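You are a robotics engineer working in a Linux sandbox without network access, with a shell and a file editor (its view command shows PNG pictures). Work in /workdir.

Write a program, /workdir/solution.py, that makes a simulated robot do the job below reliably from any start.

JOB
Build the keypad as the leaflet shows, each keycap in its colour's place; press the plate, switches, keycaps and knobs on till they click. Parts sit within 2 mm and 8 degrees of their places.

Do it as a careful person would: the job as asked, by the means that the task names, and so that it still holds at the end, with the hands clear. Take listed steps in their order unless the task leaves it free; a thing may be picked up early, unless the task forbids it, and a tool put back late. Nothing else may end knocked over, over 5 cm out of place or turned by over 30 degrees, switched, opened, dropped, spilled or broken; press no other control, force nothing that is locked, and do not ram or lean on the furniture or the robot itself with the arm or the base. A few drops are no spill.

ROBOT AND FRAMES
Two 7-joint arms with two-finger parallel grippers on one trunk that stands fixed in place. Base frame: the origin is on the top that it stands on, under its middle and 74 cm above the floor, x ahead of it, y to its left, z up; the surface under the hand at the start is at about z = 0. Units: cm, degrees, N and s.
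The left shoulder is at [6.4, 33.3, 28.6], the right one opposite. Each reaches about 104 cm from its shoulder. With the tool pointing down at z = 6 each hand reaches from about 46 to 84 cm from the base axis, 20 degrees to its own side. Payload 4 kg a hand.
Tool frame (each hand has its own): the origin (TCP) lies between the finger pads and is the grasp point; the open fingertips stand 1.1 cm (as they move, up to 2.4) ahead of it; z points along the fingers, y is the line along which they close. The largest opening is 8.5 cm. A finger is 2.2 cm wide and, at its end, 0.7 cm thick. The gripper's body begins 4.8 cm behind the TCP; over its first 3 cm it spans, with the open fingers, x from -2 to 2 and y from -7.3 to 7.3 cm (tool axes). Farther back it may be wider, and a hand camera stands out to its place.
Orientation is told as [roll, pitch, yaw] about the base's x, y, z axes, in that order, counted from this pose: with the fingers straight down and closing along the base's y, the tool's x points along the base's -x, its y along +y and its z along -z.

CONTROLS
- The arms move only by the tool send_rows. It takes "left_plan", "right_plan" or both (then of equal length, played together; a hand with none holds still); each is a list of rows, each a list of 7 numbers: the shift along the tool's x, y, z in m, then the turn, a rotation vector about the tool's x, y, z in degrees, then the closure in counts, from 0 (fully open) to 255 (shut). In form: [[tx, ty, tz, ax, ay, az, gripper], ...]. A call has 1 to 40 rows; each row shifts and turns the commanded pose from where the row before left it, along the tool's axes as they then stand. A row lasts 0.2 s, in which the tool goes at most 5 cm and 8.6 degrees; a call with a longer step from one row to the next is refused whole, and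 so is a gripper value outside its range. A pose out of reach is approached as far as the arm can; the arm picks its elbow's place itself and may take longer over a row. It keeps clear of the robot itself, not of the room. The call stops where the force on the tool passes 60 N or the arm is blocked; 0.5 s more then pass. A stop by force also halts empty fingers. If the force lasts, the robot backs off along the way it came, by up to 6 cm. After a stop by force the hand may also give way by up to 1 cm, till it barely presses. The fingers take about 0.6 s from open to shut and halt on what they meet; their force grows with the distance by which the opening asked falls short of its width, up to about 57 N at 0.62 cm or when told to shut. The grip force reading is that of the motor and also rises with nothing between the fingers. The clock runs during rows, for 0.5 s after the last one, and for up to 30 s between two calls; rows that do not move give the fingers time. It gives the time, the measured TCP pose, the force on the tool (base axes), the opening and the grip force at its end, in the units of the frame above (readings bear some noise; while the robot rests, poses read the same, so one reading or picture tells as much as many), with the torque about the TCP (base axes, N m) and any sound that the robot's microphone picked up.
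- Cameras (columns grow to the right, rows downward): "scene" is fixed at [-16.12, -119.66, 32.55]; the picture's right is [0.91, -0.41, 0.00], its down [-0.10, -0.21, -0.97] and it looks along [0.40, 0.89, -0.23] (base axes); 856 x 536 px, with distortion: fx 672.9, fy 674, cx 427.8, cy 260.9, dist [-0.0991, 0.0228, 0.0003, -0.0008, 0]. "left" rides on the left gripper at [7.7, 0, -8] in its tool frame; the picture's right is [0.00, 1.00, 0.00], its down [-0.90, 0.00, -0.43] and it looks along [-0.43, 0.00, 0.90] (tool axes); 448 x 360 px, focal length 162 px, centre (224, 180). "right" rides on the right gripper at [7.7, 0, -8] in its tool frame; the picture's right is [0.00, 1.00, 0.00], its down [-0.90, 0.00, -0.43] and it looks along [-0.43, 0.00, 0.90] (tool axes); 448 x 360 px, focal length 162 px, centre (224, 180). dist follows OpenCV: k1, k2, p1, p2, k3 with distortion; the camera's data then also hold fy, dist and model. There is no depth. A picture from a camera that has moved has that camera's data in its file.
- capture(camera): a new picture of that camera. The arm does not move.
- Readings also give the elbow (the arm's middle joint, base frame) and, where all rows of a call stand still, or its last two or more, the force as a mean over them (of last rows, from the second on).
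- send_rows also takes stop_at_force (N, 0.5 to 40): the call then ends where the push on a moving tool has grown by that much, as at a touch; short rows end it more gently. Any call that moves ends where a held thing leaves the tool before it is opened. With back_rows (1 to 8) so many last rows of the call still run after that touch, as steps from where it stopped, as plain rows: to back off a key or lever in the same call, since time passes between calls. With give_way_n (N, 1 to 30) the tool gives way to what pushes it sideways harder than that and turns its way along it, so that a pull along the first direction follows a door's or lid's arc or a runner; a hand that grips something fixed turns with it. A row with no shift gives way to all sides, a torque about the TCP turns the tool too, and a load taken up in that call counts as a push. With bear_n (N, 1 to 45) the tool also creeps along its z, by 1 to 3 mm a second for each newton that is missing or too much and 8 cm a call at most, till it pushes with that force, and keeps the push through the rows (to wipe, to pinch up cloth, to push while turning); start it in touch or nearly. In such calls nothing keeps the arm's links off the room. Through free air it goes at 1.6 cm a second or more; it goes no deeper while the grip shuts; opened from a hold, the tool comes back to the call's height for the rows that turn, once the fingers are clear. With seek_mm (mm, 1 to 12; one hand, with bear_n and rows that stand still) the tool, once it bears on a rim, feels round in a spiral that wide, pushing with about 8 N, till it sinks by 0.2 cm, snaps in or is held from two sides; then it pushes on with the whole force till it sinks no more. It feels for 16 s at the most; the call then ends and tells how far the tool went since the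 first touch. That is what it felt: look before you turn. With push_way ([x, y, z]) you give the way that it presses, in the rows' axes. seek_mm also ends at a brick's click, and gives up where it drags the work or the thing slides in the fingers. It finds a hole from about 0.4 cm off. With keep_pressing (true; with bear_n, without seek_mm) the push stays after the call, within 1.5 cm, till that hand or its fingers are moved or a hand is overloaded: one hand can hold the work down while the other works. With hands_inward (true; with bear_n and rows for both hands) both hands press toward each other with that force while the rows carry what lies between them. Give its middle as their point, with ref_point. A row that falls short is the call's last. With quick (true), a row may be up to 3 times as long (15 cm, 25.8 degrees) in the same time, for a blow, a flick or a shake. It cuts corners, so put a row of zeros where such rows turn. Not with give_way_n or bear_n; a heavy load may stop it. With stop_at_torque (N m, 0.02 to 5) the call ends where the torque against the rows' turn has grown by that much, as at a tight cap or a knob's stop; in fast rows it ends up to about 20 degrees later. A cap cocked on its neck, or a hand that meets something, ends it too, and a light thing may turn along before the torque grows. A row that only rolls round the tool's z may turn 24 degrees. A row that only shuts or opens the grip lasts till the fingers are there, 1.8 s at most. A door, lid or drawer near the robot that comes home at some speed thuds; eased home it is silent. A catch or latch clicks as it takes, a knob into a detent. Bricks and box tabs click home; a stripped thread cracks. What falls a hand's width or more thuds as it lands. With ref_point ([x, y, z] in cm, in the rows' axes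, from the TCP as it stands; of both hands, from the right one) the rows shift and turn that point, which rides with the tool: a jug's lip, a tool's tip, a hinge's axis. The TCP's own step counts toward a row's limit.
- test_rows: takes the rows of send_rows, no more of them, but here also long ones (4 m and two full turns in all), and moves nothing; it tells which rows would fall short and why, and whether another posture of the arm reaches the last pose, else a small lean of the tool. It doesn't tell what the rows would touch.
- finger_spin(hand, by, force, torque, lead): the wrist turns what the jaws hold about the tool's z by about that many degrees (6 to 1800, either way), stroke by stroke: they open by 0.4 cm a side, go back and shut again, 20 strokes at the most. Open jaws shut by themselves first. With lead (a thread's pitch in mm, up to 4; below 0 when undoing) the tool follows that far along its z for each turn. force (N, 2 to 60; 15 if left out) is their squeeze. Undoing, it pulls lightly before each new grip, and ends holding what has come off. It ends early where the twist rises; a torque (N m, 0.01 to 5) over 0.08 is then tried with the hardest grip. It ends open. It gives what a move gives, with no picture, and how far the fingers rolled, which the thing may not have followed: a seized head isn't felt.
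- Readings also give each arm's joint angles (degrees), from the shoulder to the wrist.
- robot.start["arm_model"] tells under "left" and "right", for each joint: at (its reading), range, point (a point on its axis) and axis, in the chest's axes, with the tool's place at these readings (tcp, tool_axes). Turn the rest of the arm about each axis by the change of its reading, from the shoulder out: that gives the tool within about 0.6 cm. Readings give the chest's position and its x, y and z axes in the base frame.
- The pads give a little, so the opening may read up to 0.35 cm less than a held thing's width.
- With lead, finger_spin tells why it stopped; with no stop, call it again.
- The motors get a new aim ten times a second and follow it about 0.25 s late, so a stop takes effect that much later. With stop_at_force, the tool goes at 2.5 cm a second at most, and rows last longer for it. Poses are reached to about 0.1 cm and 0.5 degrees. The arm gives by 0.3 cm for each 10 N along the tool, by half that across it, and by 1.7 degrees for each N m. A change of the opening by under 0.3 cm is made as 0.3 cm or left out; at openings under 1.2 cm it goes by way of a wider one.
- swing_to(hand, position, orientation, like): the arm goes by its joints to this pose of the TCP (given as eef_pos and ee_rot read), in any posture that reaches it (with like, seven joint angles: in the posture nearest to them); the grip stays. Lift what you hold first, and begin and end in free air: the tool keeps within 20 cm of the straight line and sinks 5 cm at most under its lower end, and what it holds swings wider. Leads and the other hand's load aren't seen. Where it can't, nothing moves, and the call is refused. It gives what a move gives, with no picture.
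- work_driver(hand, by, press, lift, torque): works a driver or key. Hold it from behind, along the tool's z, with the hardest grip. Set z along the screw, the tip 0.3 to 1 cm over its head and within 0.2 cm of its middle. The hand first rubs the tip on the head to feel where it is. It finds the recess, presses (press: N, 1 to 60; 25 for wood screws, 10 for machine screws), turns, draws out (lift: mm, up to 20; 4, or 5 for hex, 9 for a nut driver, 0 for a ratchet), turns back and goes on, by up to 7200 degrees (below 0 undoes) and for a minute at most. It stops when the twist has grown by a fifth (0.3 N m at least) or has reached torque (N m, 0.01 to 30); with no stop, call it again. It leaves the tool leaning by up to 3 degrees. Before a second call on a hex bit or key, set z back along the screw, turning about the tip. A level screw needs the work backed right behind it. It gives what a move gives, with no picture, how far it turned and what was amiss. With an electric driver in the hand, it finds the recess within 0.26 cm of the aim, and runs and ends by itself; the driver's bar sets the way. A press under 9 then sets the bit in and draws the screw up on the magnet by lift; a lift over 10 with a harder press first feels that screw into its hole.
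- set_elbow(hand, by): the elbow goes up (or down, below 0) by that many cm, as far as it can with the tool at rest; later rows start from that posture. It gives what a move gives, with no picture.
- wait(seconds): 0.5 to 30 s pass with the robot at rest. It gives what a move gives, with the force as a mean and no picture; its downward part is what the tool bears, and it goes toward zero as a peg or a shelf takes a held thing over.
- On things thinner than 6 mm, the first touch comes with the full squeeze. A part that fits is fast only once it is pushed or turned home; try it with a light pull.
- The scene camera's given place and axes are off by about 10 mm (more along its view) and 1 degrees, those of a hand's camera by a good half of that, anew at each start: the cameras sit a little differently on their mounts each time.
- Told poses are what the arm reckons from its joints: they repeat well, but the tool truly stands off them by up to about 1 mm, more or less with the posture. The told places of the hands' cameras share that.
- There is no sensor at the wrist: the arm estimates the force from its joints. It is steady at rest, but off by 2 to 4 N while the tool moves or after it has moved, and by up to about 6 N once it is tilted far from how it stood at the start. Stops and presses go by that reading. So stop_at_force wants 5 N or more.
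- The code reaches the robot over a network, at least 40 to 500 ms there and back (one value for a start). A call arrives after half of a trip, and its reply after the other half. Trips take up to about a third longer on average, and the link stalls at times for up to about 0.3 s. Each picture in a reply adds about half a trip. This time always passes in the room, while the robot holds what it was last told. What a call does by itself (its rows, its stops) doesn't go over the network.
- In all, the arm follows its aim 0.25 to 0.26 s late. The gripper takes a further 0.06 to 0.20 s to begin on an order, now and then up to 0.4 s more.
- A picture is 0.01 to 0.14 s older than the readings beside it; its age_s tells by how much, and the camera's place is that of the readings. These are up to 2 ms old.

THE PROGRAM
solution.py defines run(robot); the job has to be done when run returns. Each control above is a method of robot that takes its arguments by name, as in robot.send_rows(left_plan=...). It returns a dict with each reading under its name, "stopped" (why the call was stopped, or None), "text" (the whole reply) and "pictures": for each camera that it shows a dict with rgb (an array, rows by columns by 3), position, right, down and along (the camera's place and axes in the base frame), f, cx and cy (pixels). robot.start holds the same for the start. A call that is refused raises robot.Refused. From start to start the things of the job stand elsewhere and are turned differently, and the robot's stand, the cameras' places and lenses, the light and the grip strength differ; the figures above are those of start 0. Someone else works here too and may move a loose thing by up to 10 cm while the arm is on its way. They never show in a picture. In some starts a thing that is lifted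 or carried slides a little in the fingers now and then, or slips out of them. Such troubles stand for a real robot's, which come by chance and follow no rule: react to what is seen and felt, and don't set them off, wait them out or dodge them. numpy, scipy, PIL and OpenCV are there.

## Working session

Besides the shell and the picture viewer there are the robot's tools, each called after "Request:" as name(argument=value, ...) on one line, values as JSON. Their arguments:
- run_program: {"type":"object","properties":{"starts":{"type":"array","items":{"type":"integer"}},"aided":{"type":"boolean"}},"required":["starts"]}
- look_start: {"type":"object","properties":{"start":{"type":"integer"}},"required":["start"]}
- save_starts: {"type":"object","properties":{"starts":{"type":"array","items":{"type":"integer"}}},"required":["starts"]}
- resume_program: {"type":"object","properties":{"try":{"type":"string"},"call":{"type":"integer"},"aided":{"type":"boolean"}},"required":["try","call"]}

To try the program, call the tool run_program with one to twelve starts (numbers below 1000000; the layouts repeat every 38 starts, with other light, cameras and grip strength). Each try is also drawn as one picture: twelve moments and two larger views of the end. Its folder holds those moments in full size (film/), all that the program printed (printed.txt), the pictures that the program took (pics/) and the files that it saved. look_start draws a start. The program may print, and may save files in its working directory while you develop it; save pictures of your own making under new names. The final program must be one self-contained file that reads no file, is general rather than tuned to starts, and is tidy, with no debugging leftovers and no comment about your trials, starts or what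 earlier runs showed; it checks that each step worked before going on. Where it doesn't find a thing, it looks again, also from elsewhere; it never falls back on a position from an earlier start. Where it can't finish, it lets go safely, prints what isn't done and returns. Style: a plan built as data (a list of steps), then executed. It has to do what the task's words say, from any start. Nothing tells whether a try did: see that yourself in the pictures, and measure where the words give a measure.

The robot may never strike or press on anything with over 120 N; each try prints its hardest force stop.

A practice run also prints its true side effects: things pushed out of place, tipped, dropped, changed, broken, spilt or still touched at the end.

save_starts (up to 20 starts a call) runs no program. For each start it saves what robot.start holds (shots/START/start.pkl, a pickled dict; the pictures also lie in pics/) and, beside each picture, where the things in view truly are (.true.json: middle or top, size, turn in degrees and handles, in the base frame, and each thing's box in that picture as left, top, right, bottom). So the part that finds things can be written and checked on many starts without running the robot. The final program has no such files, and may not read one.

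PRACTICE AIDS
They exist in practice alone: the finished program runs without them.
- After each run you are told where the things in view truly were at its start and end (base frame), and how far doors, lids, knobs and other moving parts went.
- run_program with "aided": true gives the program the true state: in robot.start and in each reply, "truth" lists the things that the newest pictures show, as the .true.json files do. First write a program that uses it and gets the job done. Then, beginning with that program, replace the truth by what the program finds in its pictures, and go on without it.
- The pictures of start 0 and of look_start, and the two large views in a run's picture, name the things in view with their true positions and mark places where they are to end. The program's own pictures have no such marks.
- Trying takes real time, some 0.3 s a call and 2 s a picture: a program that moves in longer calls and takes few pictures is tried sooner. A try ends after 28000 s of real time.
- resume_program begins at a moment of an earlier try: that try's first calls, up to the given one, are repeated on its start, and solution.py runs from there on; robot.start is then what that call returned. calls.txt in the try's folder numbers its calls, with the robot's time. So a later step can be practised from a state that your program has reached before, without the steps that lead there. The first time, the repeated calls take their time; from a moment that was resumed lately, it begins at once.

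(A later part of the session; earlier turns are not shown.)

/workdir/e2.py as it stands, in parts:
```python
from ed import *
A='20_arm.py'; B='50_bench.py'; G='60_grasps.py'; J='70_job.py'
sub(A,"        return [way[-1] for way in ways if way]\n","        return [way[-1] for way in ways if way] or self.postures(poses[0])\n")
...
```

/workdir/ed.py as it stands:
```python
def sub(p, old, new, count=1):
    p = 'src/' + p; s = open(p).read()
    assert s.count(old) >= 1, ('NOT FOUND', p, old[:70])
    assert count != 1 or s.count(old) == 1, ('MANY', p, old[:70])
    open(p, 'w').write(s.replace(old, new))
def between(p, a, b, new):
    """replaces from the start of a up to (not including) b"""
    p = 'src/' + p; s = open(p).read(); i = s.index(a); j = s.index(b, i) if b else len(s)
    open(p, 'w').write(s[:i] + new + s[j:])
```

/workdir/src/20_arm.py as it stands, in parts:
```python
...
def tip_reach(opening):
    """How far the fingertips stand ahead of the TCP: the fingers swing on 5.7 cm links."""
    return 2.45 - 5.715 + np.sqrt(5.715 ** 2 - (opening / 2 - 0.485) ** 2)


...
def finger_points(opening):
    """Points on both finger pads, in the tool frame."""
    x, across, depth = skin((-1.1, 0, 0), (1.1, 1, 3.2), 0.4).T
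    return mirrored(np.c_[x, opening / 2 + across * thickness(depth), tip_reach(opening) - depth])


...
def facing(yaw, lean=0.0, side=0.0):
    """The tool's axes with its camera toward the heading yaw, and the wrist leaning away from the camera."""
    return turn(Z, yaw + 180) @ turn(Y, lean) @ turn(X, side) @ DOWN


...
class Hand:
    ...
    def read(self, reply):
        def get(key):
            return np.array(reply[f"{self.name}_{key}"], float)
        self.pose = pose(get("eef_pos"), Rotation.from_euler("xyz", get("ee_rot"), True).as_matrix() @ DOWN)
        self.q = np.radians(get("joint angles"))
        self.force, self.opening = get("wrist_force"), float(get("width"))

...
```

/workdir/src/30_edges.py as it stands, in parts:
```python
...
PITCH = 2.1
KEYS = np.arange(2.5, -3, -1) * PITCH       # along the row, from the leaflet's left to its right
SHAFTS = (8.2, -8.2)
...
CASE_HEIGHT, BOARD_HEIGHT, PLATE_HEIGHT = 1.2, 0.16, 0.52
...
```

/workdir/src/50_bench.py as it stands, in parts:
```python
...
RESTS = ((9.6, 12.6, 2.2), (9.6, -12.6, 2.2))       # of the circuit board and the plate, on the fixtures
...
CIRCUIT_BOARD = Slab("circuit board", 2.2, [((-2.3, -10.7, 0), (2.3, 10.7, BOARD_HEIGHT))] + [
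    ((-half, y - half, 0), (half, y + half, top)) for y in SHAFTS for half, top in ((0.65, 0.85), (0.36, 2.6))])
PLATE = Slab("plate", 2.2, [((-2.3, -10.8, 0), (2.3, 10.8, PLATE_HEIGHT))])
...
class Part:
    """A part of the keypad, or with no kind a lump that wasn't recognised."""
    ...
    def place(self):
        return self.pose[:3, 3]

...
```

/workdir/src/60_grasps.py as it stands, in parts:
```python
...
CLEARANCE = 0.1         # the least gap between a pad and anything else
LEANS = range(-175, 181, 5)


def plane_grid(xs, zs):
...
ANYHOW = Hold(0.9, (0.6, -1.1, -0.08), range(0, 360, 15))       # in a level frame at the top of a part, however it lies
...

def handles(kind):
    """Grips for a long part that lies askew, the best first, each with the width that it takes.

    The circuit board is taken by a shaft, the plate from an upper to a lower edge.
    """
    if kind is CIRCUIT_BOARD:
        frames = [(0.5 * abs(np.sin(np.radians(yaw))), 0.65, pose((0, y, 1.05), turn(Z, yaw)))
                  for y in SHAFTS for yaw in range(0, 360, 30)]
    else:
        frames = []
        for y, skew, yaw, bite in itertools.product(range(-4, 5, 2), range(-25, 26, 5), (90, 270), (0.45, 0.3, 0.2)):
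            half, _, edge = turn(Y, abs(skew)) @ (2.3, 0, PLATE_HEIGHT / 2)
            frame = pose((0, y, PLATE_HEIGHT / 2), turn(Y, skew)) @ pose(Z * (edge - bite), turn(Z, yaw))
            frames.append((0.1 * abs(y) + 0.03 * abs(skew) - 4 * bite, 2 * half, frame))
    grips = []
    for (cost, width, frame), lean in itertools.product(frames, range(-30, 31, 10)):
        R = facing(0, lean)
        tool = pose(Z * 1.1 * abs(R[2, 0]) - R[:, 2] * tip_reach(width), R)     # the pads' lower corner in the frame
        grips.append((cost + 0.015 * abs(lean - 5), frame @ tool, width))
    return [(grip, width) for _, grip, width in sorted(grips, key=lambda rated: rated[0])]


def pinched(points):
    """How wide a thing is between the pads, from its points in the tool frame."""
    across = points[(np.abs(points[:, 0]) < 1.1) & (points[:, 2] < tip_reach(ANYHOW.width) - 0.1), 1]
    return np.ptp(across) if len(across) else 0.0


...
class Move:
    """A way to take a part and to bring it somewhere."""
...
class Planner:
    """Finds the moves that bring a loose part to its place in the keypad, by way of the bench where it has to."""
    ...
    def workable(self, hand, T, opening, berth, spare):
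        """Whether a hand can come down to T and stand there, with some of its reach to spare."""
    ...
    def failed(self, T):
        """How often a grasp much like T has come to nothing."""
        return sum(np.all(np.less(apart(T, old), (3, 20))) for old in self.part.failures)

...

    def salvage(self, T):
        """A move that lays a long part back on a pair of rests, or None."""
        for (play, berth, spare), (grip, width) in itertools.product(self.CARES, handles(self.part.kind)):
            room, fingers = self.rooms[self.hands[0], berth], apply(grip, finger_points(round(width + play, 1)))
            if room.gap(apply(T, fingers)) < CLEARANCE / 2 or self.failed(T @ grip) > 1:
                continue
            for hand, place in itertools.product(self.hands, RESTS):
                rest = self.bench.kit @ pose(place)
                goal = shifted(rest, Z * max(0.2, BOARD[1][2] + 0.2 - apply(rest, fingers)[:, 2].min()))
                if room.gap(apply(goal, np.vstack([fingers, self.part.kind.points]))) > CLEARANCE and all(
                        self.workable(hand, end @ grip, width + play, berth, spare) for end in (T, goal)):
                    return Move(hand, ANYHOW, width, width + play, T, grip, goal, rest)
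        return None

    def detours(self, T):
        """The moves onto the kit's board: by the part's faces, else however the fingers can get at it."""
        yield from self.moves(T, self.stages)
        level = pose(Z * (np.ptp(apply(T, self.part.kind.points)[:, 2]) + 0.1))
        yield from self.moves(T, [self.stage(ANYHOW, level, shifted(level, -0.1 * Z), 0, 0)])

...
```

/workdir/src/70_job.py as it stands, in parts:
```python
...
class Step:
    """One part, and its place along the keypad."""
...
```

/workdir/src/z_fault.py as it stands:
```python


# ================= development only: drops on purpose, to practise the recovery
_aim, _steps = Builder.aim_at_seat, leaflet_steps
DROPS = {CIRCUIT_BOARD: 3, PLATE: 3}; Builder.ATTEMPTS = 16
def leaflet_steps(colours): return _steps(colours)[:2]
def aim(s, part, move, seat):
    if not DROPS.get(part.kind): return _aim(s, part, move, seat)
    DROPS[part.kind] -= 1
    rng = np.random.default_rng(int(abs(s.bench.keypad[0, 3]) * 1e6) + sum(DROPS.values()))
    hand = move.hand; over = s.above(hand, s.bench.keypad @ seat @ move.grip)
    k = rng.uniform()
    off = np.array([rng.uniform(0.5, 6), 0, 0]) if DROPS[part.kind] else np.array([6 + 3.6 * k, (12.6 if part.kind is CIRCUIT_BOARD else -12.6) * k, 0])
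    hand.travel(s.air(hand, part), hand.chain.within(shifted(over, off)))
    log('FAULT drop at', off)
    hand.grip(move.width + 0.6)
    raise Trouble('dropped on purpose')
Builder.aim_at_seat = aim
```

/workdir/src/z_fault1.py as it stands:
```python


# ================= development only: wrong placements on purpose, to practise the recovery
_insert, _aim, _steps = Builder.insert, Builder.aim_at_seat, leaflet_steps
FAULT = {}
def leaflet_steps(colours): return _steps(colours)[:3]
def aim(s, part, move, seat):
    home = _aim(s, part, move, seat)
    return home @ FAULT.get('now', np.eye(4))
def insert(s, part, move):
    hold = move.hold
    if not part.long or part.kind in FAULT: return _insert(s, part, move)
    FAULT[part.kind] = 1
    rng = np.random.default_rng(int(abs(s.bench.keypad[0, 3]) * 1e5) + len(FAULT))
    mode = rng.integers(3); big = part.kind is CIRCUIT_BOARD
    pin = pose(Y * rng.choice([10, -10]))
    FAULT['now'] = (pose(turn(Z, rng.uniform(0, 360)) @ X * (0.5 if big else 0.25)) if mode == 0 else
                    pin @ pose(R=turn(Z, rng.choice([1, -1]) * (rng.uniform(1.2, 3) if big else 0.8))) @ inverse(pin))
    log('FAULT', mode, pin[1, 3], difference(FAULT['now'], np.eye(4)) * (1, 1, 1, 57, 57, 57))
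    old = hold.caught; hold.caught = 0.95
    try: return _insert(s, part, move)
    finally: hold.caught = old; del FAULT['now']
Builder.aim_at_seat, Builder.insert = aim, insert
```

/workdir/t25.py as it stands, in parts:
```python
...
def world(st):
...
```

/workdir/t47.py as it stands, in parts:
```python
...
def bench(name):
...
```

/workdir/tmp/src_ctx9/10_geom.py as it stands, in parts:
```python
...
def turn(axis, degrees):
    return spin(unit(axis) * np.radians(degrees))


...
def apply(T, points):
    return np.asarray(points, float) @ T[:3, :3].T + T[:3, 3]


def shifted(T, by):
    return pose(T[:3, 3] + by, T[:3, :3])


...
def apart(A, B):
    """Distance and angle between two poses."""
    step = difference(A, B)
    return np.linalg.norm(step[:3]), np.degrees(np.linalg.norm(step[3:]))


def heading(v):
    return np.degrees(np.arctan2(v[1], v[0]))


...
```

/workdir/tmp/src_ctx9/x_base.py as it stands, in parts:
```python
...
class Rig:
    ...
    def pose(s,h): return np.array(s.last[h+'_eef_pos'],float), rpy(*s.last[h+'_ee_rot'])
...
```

```bash
cd /workdir; for s in 38 48 39 42 47 50; do echo "== $s"; grep -E "FAULT|inspect = |take (left|right)|TROUBLE|take = |! s.*stopped" runs/035_start$s/log.txt | sed -E 's/ +/ /g; s/TRUE//; s/^ ?([0-9]+) [0-9.]+/\1/' | awk '/no hand/{n++} n<1' | awk '/FAULT/{printf "\n%s", $0; next} /inspect/{sub(/.*True /,""); sub(/err.*/,""); printf " | I %s", $0; next} /take (left|right)/{printf " | %s%s", $3, ($NF=="SEAT"?"":" SALV " $5 " " $9 $10 $11); next} /take =/{printf " w%s", $NF; next} /TROUBLE/{if ($0 !~ /purpose/) printf " | !%s %s", $1, substr($0, index($0,$5)); next} {printf " | STOP %s",$1}'; echo; done | cut -c1-420
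```

```text
== 38
 | I left [ 31.34 -30.33 2.16] t0 y-0   | left w4.41
72 FAULT drop at [5.02 0. 0. ] | I left [ 26.72 -42.95 1.93] t9 y-0   | left* SALV 1.2 5.33]y-0l9 w0.66 | I left [ 31.43 -30.42 2.17] t0 y-0   | left w4.41
108 FAULT drop at [4.33 0. 0. ] | I left [ 25.92 -43.03 2.11] t2 y-0   | left* SALV 1.2 5.57]y-0l-2 w0.63 | I left [ 31.33 -30.36 2.14] t0 y-0   | left w4.41
143 FAULT drop at [6.33 1.15 0. ] | I left [ 26.77 -41.82 1.89] t17 y0   | left* SALV 1.2 5.22]y180l-7 w0.66 | I left [ 31.27 -30.39 2.13] t0 y-0   | left w4.41 | STOP 184 | I right [ 31.32 -55.59 2.22] t0 y0   | right w4.58
208 FAULT drop at [5.52 0. 0. ] | I right [ 27. -42.92 1.89] t18 y0  
== 48
 | I left [ 31.36 -30.36 2.21] t1 y-0   | left w4.39
75 FAULT drop at [2.92 0. 0. ] | I left [ 24.71 -42.95 1.92] t26 y-0   | right* SALV 1.2 5.04]y-0l-26 w0.60 | I right [ 31.34 -30.43 2.2 ] t0 y0   | left w4.39
116 FAULT drop at [3.6 0. 0. ] | I left [ 25.42 -43.02 2.21] t2 y1   | left* SALV 1.2 5.68]y1l-2 w0.60 | I left [ 31.32 -30.39 2.21] t1 y-0   | left w4.39
151 FAULT drop at [7.3 4.54 0. ] | I left [ 29.04 -38.45 2.26] t6 y-1   | left w4.39 | I right [ 31.34 -55.62 2.26] t1 y-0   | right w4.60
202 FAULT drop at [4.51 0. 0. ] | I right [ 26.21 -43.04 2.15] t2 y-0   | right* SALV 5.6 4.53]y89l10 w4.60 | I right [ 31.26 -55.67 2.23] t0 y-0   | right w4.60
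236 FAULT drop at [5.14 0. 0. ] | I right [ 26.41 -42.99 1.99] t2 y1   | left w4.55
257 FAULT drop at [ 8.69 -9.4 0. ] | I left [ 27.36 -43.86 1.7 ] t15 y2  
== 39
 | I left [ 31.38 -30.36 2.18] t0 y-0   | left w4.39
75 FAULT drop at [4.08 0. 0. ] | I left [ 25.22 -42.88 2.18] t2 y2   | left* SALV 1.7 5.66]y2l-2 w0.59 | I left [ 32.05 -30.52 2.39] t1 y5   | left w4.39
110 FAULT drop at [0.95 0. 0. ] | I left [ 24.53 -42.97 1.97] t28 y-0   | left* SALV 1.7 5.81]y-0l2 w0.59 | I left [ 31.44 -30.43 2.35] t1 y-0   | left w4.39
146 FAULT drop at [ 9.45 12.08 0. ] | I left [ 31.23 -30.92 2.34] t1 y-0   | right w4.39 | STOP 179 | I right [ 31.28 -55.64 2.24] t1 y0   | right w4.59
196 FAULT drop at [5.27 0. 0. ] | I right [ 27.03 -43.04 1.77] t4 y-2   | right w4.59
213 FAULT drop at [4.87 0. 0. ] | I right [ 26.65 -43.31 1.97] t2 y-0   | right* SALV 5.7 3.99]y88l8 w4.59 | I right [ 31.36 -30.4 2.37] t2 y-0   | right w4.59 | STOP 248 | !248 it slips out of the fingers  | I right [ 34.36 -50.5 1.59] t26 y-0  
== 42
 | I left [ 31.34 -30.52 2.13] t0 y0   | left w4.40
75 FAULT drop at [5.14 0. 0. ] | I left [ 26.49 -43.92 2.56] t1 y5   | left w4.40
92 FAULT drop at [2.07 0. 0. ] | I left [ 23.7 -43.16 2.68] t4 y-0   | right w4.40
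113 FAULT drop at [6.92 3.23 0. ] | I right [ 28.95 -39.93 2.45] t3 y-2   | left w4.40 | I right [ 31.32 -55.61 2.26] t0 y-0   | right w4.61
172 FAULT drop at [2.82 0. 0. ] | I right [ 25.23 -42.85 2.56] t5 y-1   | right w4.61
189 FAULT drop at [4.45 0. 0. ] | I right [ 27.19 -42.94 1.94] t21 y-2   | right* SALV 5.7 3.86]y86l10 w4.61 | I right [ 31.29 -55.73 2.27] t1 y0   | right w4.61
223 FAULT drop at [ 7.45 -5.07 0. ] | I right [ 29.24 -48.18 1.95] t22 y2   | right* SALV 5.6 3.69]y94l10 w4.56 | I right [ 31.26 -30.59 2.24] t1 y0   | right w4.61 | STOP 270 | STOP 278
== 47
 | I left [ 31.36 -30.42 2.18] t1 y-0   | left w4.39
72 FAULT drop at [2.59 0. 0. ] | I left [ 24.99 -42.85 1.89] t25 y-0   | right* SALV 1.2 5.02]y-0l-25 w0.68 | I right [ 31.53 -30.4 2.19] t1 y1   | left w4.39
121 FAULT drop at [0.59 0. 0. ] | I left [ 24.56 -43.16 2. ] t28 y-0   | left* SALV 1.2 5.34]y-31l-14 w0.60 | I left [ 31.51 -30.39 2.18] t0 y1   | left w4.39
164 FAULT drop at [7.6 5.62 0. ] | I left [ 29.36 -37.31 2.3 ] t3 y0   | left w4.39 | I right [ 31.32 -55.57 2.3 ] t0 y-0   | right w4.60
220 FAULT drop at [1.77 0. 0. ] | I right [ 24.29 -43.14 2.13] t29 y0   | right* SALV 5.6 3.83]y90l-0 | STOP 240 | !240 it slips out of the fingers  | I right [ 24.67 -43.11 2.01] t25 y0   | right* SALV 5.7 4.04]y87l10 w4.60 | I right [ 31.31 -55.67 2.24] t0 y0   | right w4.60
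276 FAULT drop at [2.44 0. 0. ] | I right [ 24.37 -43.15 2.12] t28 y0   | right* SALV 5.6 3.82]y90l0 | STOP 293 | !293 it slips out of the fingers  | STOP 294 | !294 it slips out of the fingers  | I right [ 24.38 -43.17 2.12] t28 y0   | right* SALV 5.6 3.82]y90l0 | STOP 309 | STOP 312 | !312 it slips out of the fingers  | I right [ 25. -43.16 1.93] t22 y0   | right* SALV 5.7 3.99]y-90l-0 w4.60 | I right [ 31.43 -55.5
348 FAULT drop at [ 8.02 -7.05 0. ] | I right [ 29.55 -50.18 1.93] t23 y-1   | right* SALV 5.7 3.99]y91l10 w4.60 | I right [ 31.29 -55.71 2.28] t1 y0   | right w4.60 | STOP 395 | STOP 402
== 50
 | I left [ 31.33 -30.39 2.17] t0 y-0   | left w4.39
75 FAULT drop at [2.55 0. 0. ] | I left [ 24.53 -42.97 1.94] t27 y-0   | right* SALV 1.7 5.03]y-0l-27 w0.68 | I right [ 31.45 -30.89 2.18] t0 y0   | left w4.39
116 FAULT drop at [5.05 0. 0. ] | I left [ 26.95 -43.04 1.3 ] t5 y-2   | left* SALV 1.7 4.84]y-2l5 w0.59 | I left [ 31.36 -30.44 2.2 ] t0 y-0   | left w4.39
151 FAULT drop at [7.97 6.9 0. ] | I left [ 29.58 -36.14 2.12] t12 y-1   | left w4.39 | STOP 172 | I right [ 31.3 -55.62 2.22] t0 y-0   | right w4.61
196 FAULT drop at [3.43 0. 0. ] | I right [ 25.49 -42.95 1.78] t19 y-0   | right* SALV 5.7 3.88]y90l-0 | STOP 212 | !212 it slips out of the fingers  | I right [ 25.64 -42.94 1.77] t19 y-0   | right* SALV 5.7 3.87]y90l-0 w4.64 | I right [ 31.3 -55.6 2.21] t1 y0   | right w4.61
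249 FAULT drop at [2.5 0. 0. ] | I right [ 24.72 -42.87 1.96] t24 y-0   | right* SALV 5.7 4.]y87 w4.61 | I right [ 31.33 -55.62 2.23] t1 y-0   | right w4.61
284 FAULT drop at [ 7.03 -3.62 0. ] | I right [ 28.54 -46.71 1.85] t20 y1   | left* SALV 5.7 3.87]y-92l20 w4.64 | I left [ 31.37 -30.53 2.23] t1 y-1   | left w4.61 | STOP 338
```

```bash
cd /workdir && ./lg 035_start47 286 325 | cut -c1-200; echo; ./lg 035_start39 238 256 | cut -c1-200
```

```text
 289 539.8 measure = [24.36 -43.16 2.12] t28 y0 err [-0.01 0.04 0.05] t28 y-90.0 | moved [-0.01 -0.01 0.01 -0. -0.13 -0. ] | match 1.00 
 291 544.0 feel = False off [-0.03 0. -0.03] F [0. -1.1 0.4] w 5.64 
 293 547.4 ! send_rows stopped in row 1 (right hand): the held thing left the tool; the commanded pose is now the measured one
 293 547.4 TROUBLE in take it slips out of the fingers 
 293 547.4 recover 
 294 548.8 ! send_rows stopped in row 5 (right hand): the held thing left the tool; the commanded pose is now the measured one
 294 548.8 TROUBLE in bear it slips out of the fingers 
 300 556.3 inspect = True right [24.38 -43.17 2.12] t28 y0 err [0. 0.03 0.05] t28 y-90.0 
 300 556.3 dislodge 
 300 556.3 dislodge = False [24.38 -43.17 2.12] 
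 300 556.3 take right* open 5.6 [24.84 -43.17 3.82] y90 l0 s-13 -> [30.92 -55.63 4.12] y90 l0 s15 release 0 rest 0
 304 565.1 measure = [24.37 -43.16 2.12] t28 y0 err [-0. 0.04 0.05] t28 y-90.0 | moved [-0.01 0.01 0. -0.04 -0.07 0.03] | match 1.00 
 306 569.4 feel = False off [-0.03 0.01 -0.08] F [-1.5 -1.8 2.4] w 5.69 
 309 572.7 ! send_rows stopped in row 1 (right hand): the force on the tool passed its limit at 60 N (the readings are from after the
 312 577.0 ! send_rows stopped in row 1 (right hand): the held thing left the tool; the commanded pose is now the measured one
 312 577.0 TROUBLE in take it slips out of the fingers 
 312 577.0 recover 
 319 586.3 inspect = True right [25. -43.16 1.93] t22 y0 err [-0. 0.04 0.07] t23 y-90.0 
 319 586.3 dislodge 
 319 586.3 dislodge = False [25. -43.16 1.93] 
 319 586.3 take right* open 5.7 [25.67 -43.16 3.99] y-90 l-0 s17 -> [31.14 -55.63 4.56] y-90 l-0 s-5 release 0 rest 0
 323 604.1 measure = [25.01 -43.17 1.92] t22 y-0 err [0.01 0.03 0.06] t23 y-90.0 | moved [0.01 -0.01 -0.01 -0.09 -0.05 -0.06] | match 0.99 
 325 608.0 feel = False off [0. 0.07 -0.03] F [-1.7 -2.2 -2. ] w 5.71 

 238 442.6 inspect = True right [31.36 -30.4 2.37] t2 y-0 err [-0.04 0. 0.03] t1 y-90.0 
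 238 442.6 take right open 5.6 [31.33 -30.58 4.75] y90 l19 s1 -> [21.65 -43.28 4.73] y90 l20 s-0 SEAT
 242 449.5 measure = [31.36 -30.39 2.38] t2 y-0 err [-0.04 0.02 0.04] t1 y-90.0 | moved [0. 0.01 0.01 -0.1 0.02 -0.02] | match 1.00 
 244 452.6 feel = False off [0.01 -0.01 0. ] F [-1.7 -1. -2.5] w 5.61 
 246 455.0 take = opening 4.59 
 246 455.0 route = carry top 9 max 9 
 248 458.3 ! swing_to stopped (right hand): the held thing left the tool; the commanded pose is now the measured one
 248 458.3 TROUBLE in swing it slips out of the fingers 
 248 458.3 recover 
 250 460.2 lay_down [31.36 -30.4 2.37]
 250 460.2 route = carry top 11 max 11 
 253 465.4 feel = False off [0.04 0. 0.04] F [-1.6 -1.3 -1.9] w 4.46 
```

```bash
cd /workdir && cat > tmp/e.py <<'EOF'
from ed import *
between('60_grasps.py','def handles(kind):','def pinched(points):','''def handles(kind):
    """Grips for a long part that lies askew, the best first.

    The circuit board is taken by a shaft; the plate between two holes, with a corner of a pad in each.
    """
    grips = []
    if kind is CIRCUIT_BOARD:
        for y, yaw, lean in itertools.product(SHAFTS, range(0, 360, 30), range(-30, 31, 10)):
            R = facing(yaw, lean)
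            grips.append((0.5 * abs(R[0, 1]) + 0.015 * abs(lean - 5), (0, y, 1.05 + 1.1 * abs(R[2, 0])), R))
    else:
        for y, yaw, lean, sign in itertools.product(KEYS[1:] + PITCH / 2, (0, 180), range(15, 46, 5), (1, -1)):
            R = facing(yaw, sign * lean)
            corner = R @ (sign * (1.1 + 0.57 * R[2, 2]), 0, 0.57 * abs(R[2, 0]))
            grips.append((0.15 * abs(y) + 0.03 * abs(lean - 28), corner + (0, y, PLATE_HEIGHT), R))
    return [pose(tips - R[:, 2] * tip_reach(HANDLE), R) for _, tips, R in sorted(grips, key=lambda grip: grip[0])]


''')
sub('60_grasps.py','''LEANS = range(-175, 181, 5)
''','''LEANS = range(-175, 181, 5)
HANDLE = 0.68           # the width of a shaft, and of the plate between two holes
''')
between('60_grasps.py','    def salvage(self, T):','    def detours(self, T):','''    def salvage(self, T):
        """A move that lays a long part back on a pair of rests, or None."""
        play, berth, spare = self.CARES[1]
        room, kind = self.rooms[self.hands[0], berth], self.part.kind
        rests = sorted((self.bench.kit @ pose(place) for place in RESTS), key=lambda rest: apart(rest, T)[0])
        for grip, hand, rest in itertools.product(handles(kind), self.hands, rests):
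            goal, fingers = shifted(rest, 0.2 * Z), apply(grip, finger_points(round(HANDLE + play, 1)))
            gap = min(room.gap(apply(T, fingers)), room.gap(apply(goal, kind.points)))
            if gap > CLEARANCE / 2 and self.failed(T @ grip) < 2 and all(
                    self.workable(hand, end @ grip, HANDLE + play, berth, spare) for end in (T, goal)):
                return Move(hand, ANYHOW, HANDLE, HANDLE + play, T, grip, goal, rest)
        return None

''')
EOF
./py -c "exec(open('tmp/e.py').read())"; cat >> t71.py <<'EOF'
print('fallen')
for st,P in((0,pose((27,-42.92,1.89),turn(Y,-18))),(10,pose((27.36,-43.86,1.7),turn(Y,-15))),(1,pose((34.36,-50.5,1.59),turn(Y,26))),(0,pose((27,-42.92,1.0))),(0,pose((28.5,-46.7,1.85),turn(Y,20))),(0,pose((28.5,-46.7,1.85),turn(Y,-20)))):
    b,hands=world(st); b.loose=[p for p in b.loose if p.kind is not CIRCUIT_BOARD and (p.long or not(abs(p.place[0]-P[0,3])<3 and abs(p.place[1]-P[1,3])<12))]; b.fitted.append(Part(CIRCUIT_BOARD,None,pose(Z*1.2)))
    p=[p for p in b.loose if p.kind is PLATE][0]; p.pose=P
    t0=time.time(); m=Planner(b,hands,p,b.keypad@Step(PLATE).home).salvage(p.pose)
    print(st,P[:3,3],m and '%s y%.0f %s goal y %.0f'%(m.hand.name,m.grip[1,3],[round(v) for v in (heading(m.grip[:3,0]),np.degrees(np.arcsin(m.grip[2,0])))],m.goal[1,3]),'%.1fs'%(time.time()-t0))
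F=finger_points(1.3)
for g in handles(PLATE)[:60:7]:
    T=g@pose(Z*tip_reach(.68)); c=apply(T,[(-1.1,0,0),(1.1,0,0)]); c=c[c[:,2].argmin()]; u=g[:3,0]*np.sign(g[2,0]); v=-g[:3,2]; d=.52-c[2]
    print('depth %.2f chord %.2f %.2f'%(d,(c+u*d/u[2])[0],(c+v*d/v[2])[0]),end='; ')
EOF
./py t71.py q | grep -v circu
```

```text
0 plate 1 2.1 tilt 31 right o1.3 y0 [0, 20, 0] goal z 2.40 y -56 1.1s
0 plate 1 2.7 tilt 25 right o1.3 y0 [0, 15, 0] goal z 2.40 y -56 0.7s
0 plate 1 3.3 tilt 21 right o1.3 y0 [0, 15, 0] goal z 2.40 y -56 0.7s
0 plate 1 4.0 tilt 17 right o1.3 y-2 [0, 15, 0] goal z 2.40 y -56 0.8s
0 plate -1 2.1 tilt 31 None 0.8s
0 plate -1 2.7 tilt 25 None 0.9s
0 plate -1 3.3 tilt 21 None 1.1s
0 plate -1 4.0 tilt 17 None 1.1s
10 plate 1 2.1 tilt 31 right o1.3 y0 [0, 20, 0] goal z 2.40 y -56 0.7s
10 plate 1 2.7 tilt 25 right o1.3 y0 [0, 15, 0] goal z 2.40 y -56 0.7s
10 plate 1 3.3 tilt 21 right o1.3 y0 [0, 15, 0] goal z 2.40 y -56 0.7s
10 plate 1 4.0 tilt 17 right o1.3 y-2 [0, 15, 0] goal z 2.40 y -56 0.9s
10 plate -1 2.1 tilt 31 None 0.8s
10 plate -1 2.7 tilt 25 None 0.9s
10 plate -1 3.3 tilt 21 None 1.0s
10 plate -1 4.0 tilt 17 None 1.0s
33 plate 1 2.1 tilt 31 right o1.3 y-2 [0, 15, 0] goal z 2.40 y -51 0.9s
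33 plate 1 2.7 tilt 25 left o1.3 y2 [0, 30, 0] goal z 2.40 y -25 0.6s
33 plate 1 3.3 tilt 21 left o1.3 y2 [0, 30, 0] goal z 2.40 y -25 0.6s
33 plate 1 4.0 tilt 17 left o1.3 y2 [0, 30, 0] goal z 2.40 y -25 0.6s
33 plate -1 2.1 tilt 31 None 0.8s
33 plate -1 2.7 tilt 25 None 0.9s
33 plate -1 3.3 tilt 21 None 0.9s
33 plate -1 4.0 tilt 17 None 1.0s
fallen
0 [ 27.   -42.92   1.89] None 0.7s
10 [ 27.36 -43.86   1.7 ] right y-4 [180, 15] goal y -56 0.8s
1 [ 34.36 -50.5    1.59] right y-4 [180, -45] goal y -56 0.2s
0 [ 27.   -42.92   1.  ] right y-0 [180, 15] goal y -30 0.1s
0 [ 28.5  -46.7    1.85] right y0 [0, 20] goal y -56 0.0s
0 [ 28.5  -46.7    1.85] None 0.7s
depth 0.49 chord 0.57 -0.57; depth 0.44 chord 0.57 -0.57; depth 0.37 chord -0.57 0.57; depth 0.49 chord -0.57 0.57; depth 0.29 chord 0.57 -0.57; depth 0.44 chord 0.57 -0.57; depth 0.57 chord -0.57 0.57; depth 0.54 chord -0.57 0.57; depth 0.37 chord 0.57 -0.57; 
```

```bash
cd /workdir && cat > t72.py <<'EOF'
from t25 import *
for st,P in((0,pose((27,-42.92,1.89),turn(Y,-18))),(0,pose((28.5,-46.7,1.85),turn(Y,-20)))):
    b,hands=world(st); b.loose=[p for p in b.loose if p.kind is not CIRCUIT_BOARD and (p.long or not(abs(p.place[0]-P[0,3])<3 and abs(p.place[1]-P[1,3])<12))]; b.fitted.append(Part(CIRCUIT_BOARD,None,pose(Z*1.2)))
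    p=[p for p in b.loose if p.kind is PLATE][0]; p.pose=P; pl=Planner(b,hands,p,b.keypad@Step(PLATE).home)
    rows={}
    for g in handles(PLATE):
        key=(round(abs(heading(g[:3,0]))),round(np.degrees(np.arcsin(g[2,0]))))
        s=''.join(h.name[0].upper() if pl.workable(h,E@g,1.28,.03,.4) else '.' for h in hands for E in [P]+[b.kit@pose(r)@pose(Z*.2) for r in RESTS])
        rows.setdefault(key,{})[round(g[1,3])]=s
    for k in sorted(rows):
        if any(v[0]!='.' or v[3]!='.' for v in rows[k].values()): print(k,' '.join('%d:%s'%kv for kv in sorted(rows[k].items())))
    print()
EOF
./py t72.py q
```

```text
(0, -40) -4:R..... -2:R..... 0:R..... 2:R..... 4:R.....
(0, -35) -4:R..... -2:R..... 0:R..... 2:R..... 4:R.....
(0, -30) -4:R..... -2:R..... 0:R..... 2:R..... 4:R.....
(0, -25) -4:R..... -2:R..... 0:R..... 2:R..... 4:R.....
(0, -20) -4:R..... -2:...... 0:...... 2:...... 4:......
(180, 20) -4:R..... -2:...... 0:...... 2:...... 4:......
(180, 25) -4:R..... -2:R..... 0:R..... 2:R..... 4:R.....
(180, 30) -4:R..... -2:R..... 0:R..... 2:R..... 4:R.....
(180, 35) -4:R..... -2:R..... 0:R..... 2:R..... 4:R.....
(180, 40) -4:R..... -2:R..... 0:R..... 2:R..... 4:R.....

(0, -35) -4:R..... -2:R..... 0:R..... 2:R..... 4:R.....
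(0, -30) -4:R..... -2:R..... 0:R..... 2:R..... 4:R.....
(0, -25) -4:R..... -2:R..... 0:R..... 2:R..... 4:R.....
(0, -20) -4:R..... -2:R..... 0:R..... 2:...... 4:......
(180, 20) -4:R..... -2:R..... 0:R..... 2:...... 4:......
(180, 25) -4:R..... -2:R..... 0:R..... 2:R..... 4:R.....
(180, 30) -4:R..... -2:R..... 0:R..... 2:R..... 4:R.....
(180, 35) -4:R..... -2:R..... 0:R..... 2:R..... 4:R.....
(180, 40) -4:R..... -2:R..... 0:R..... 2:R..... 4:R.....
```

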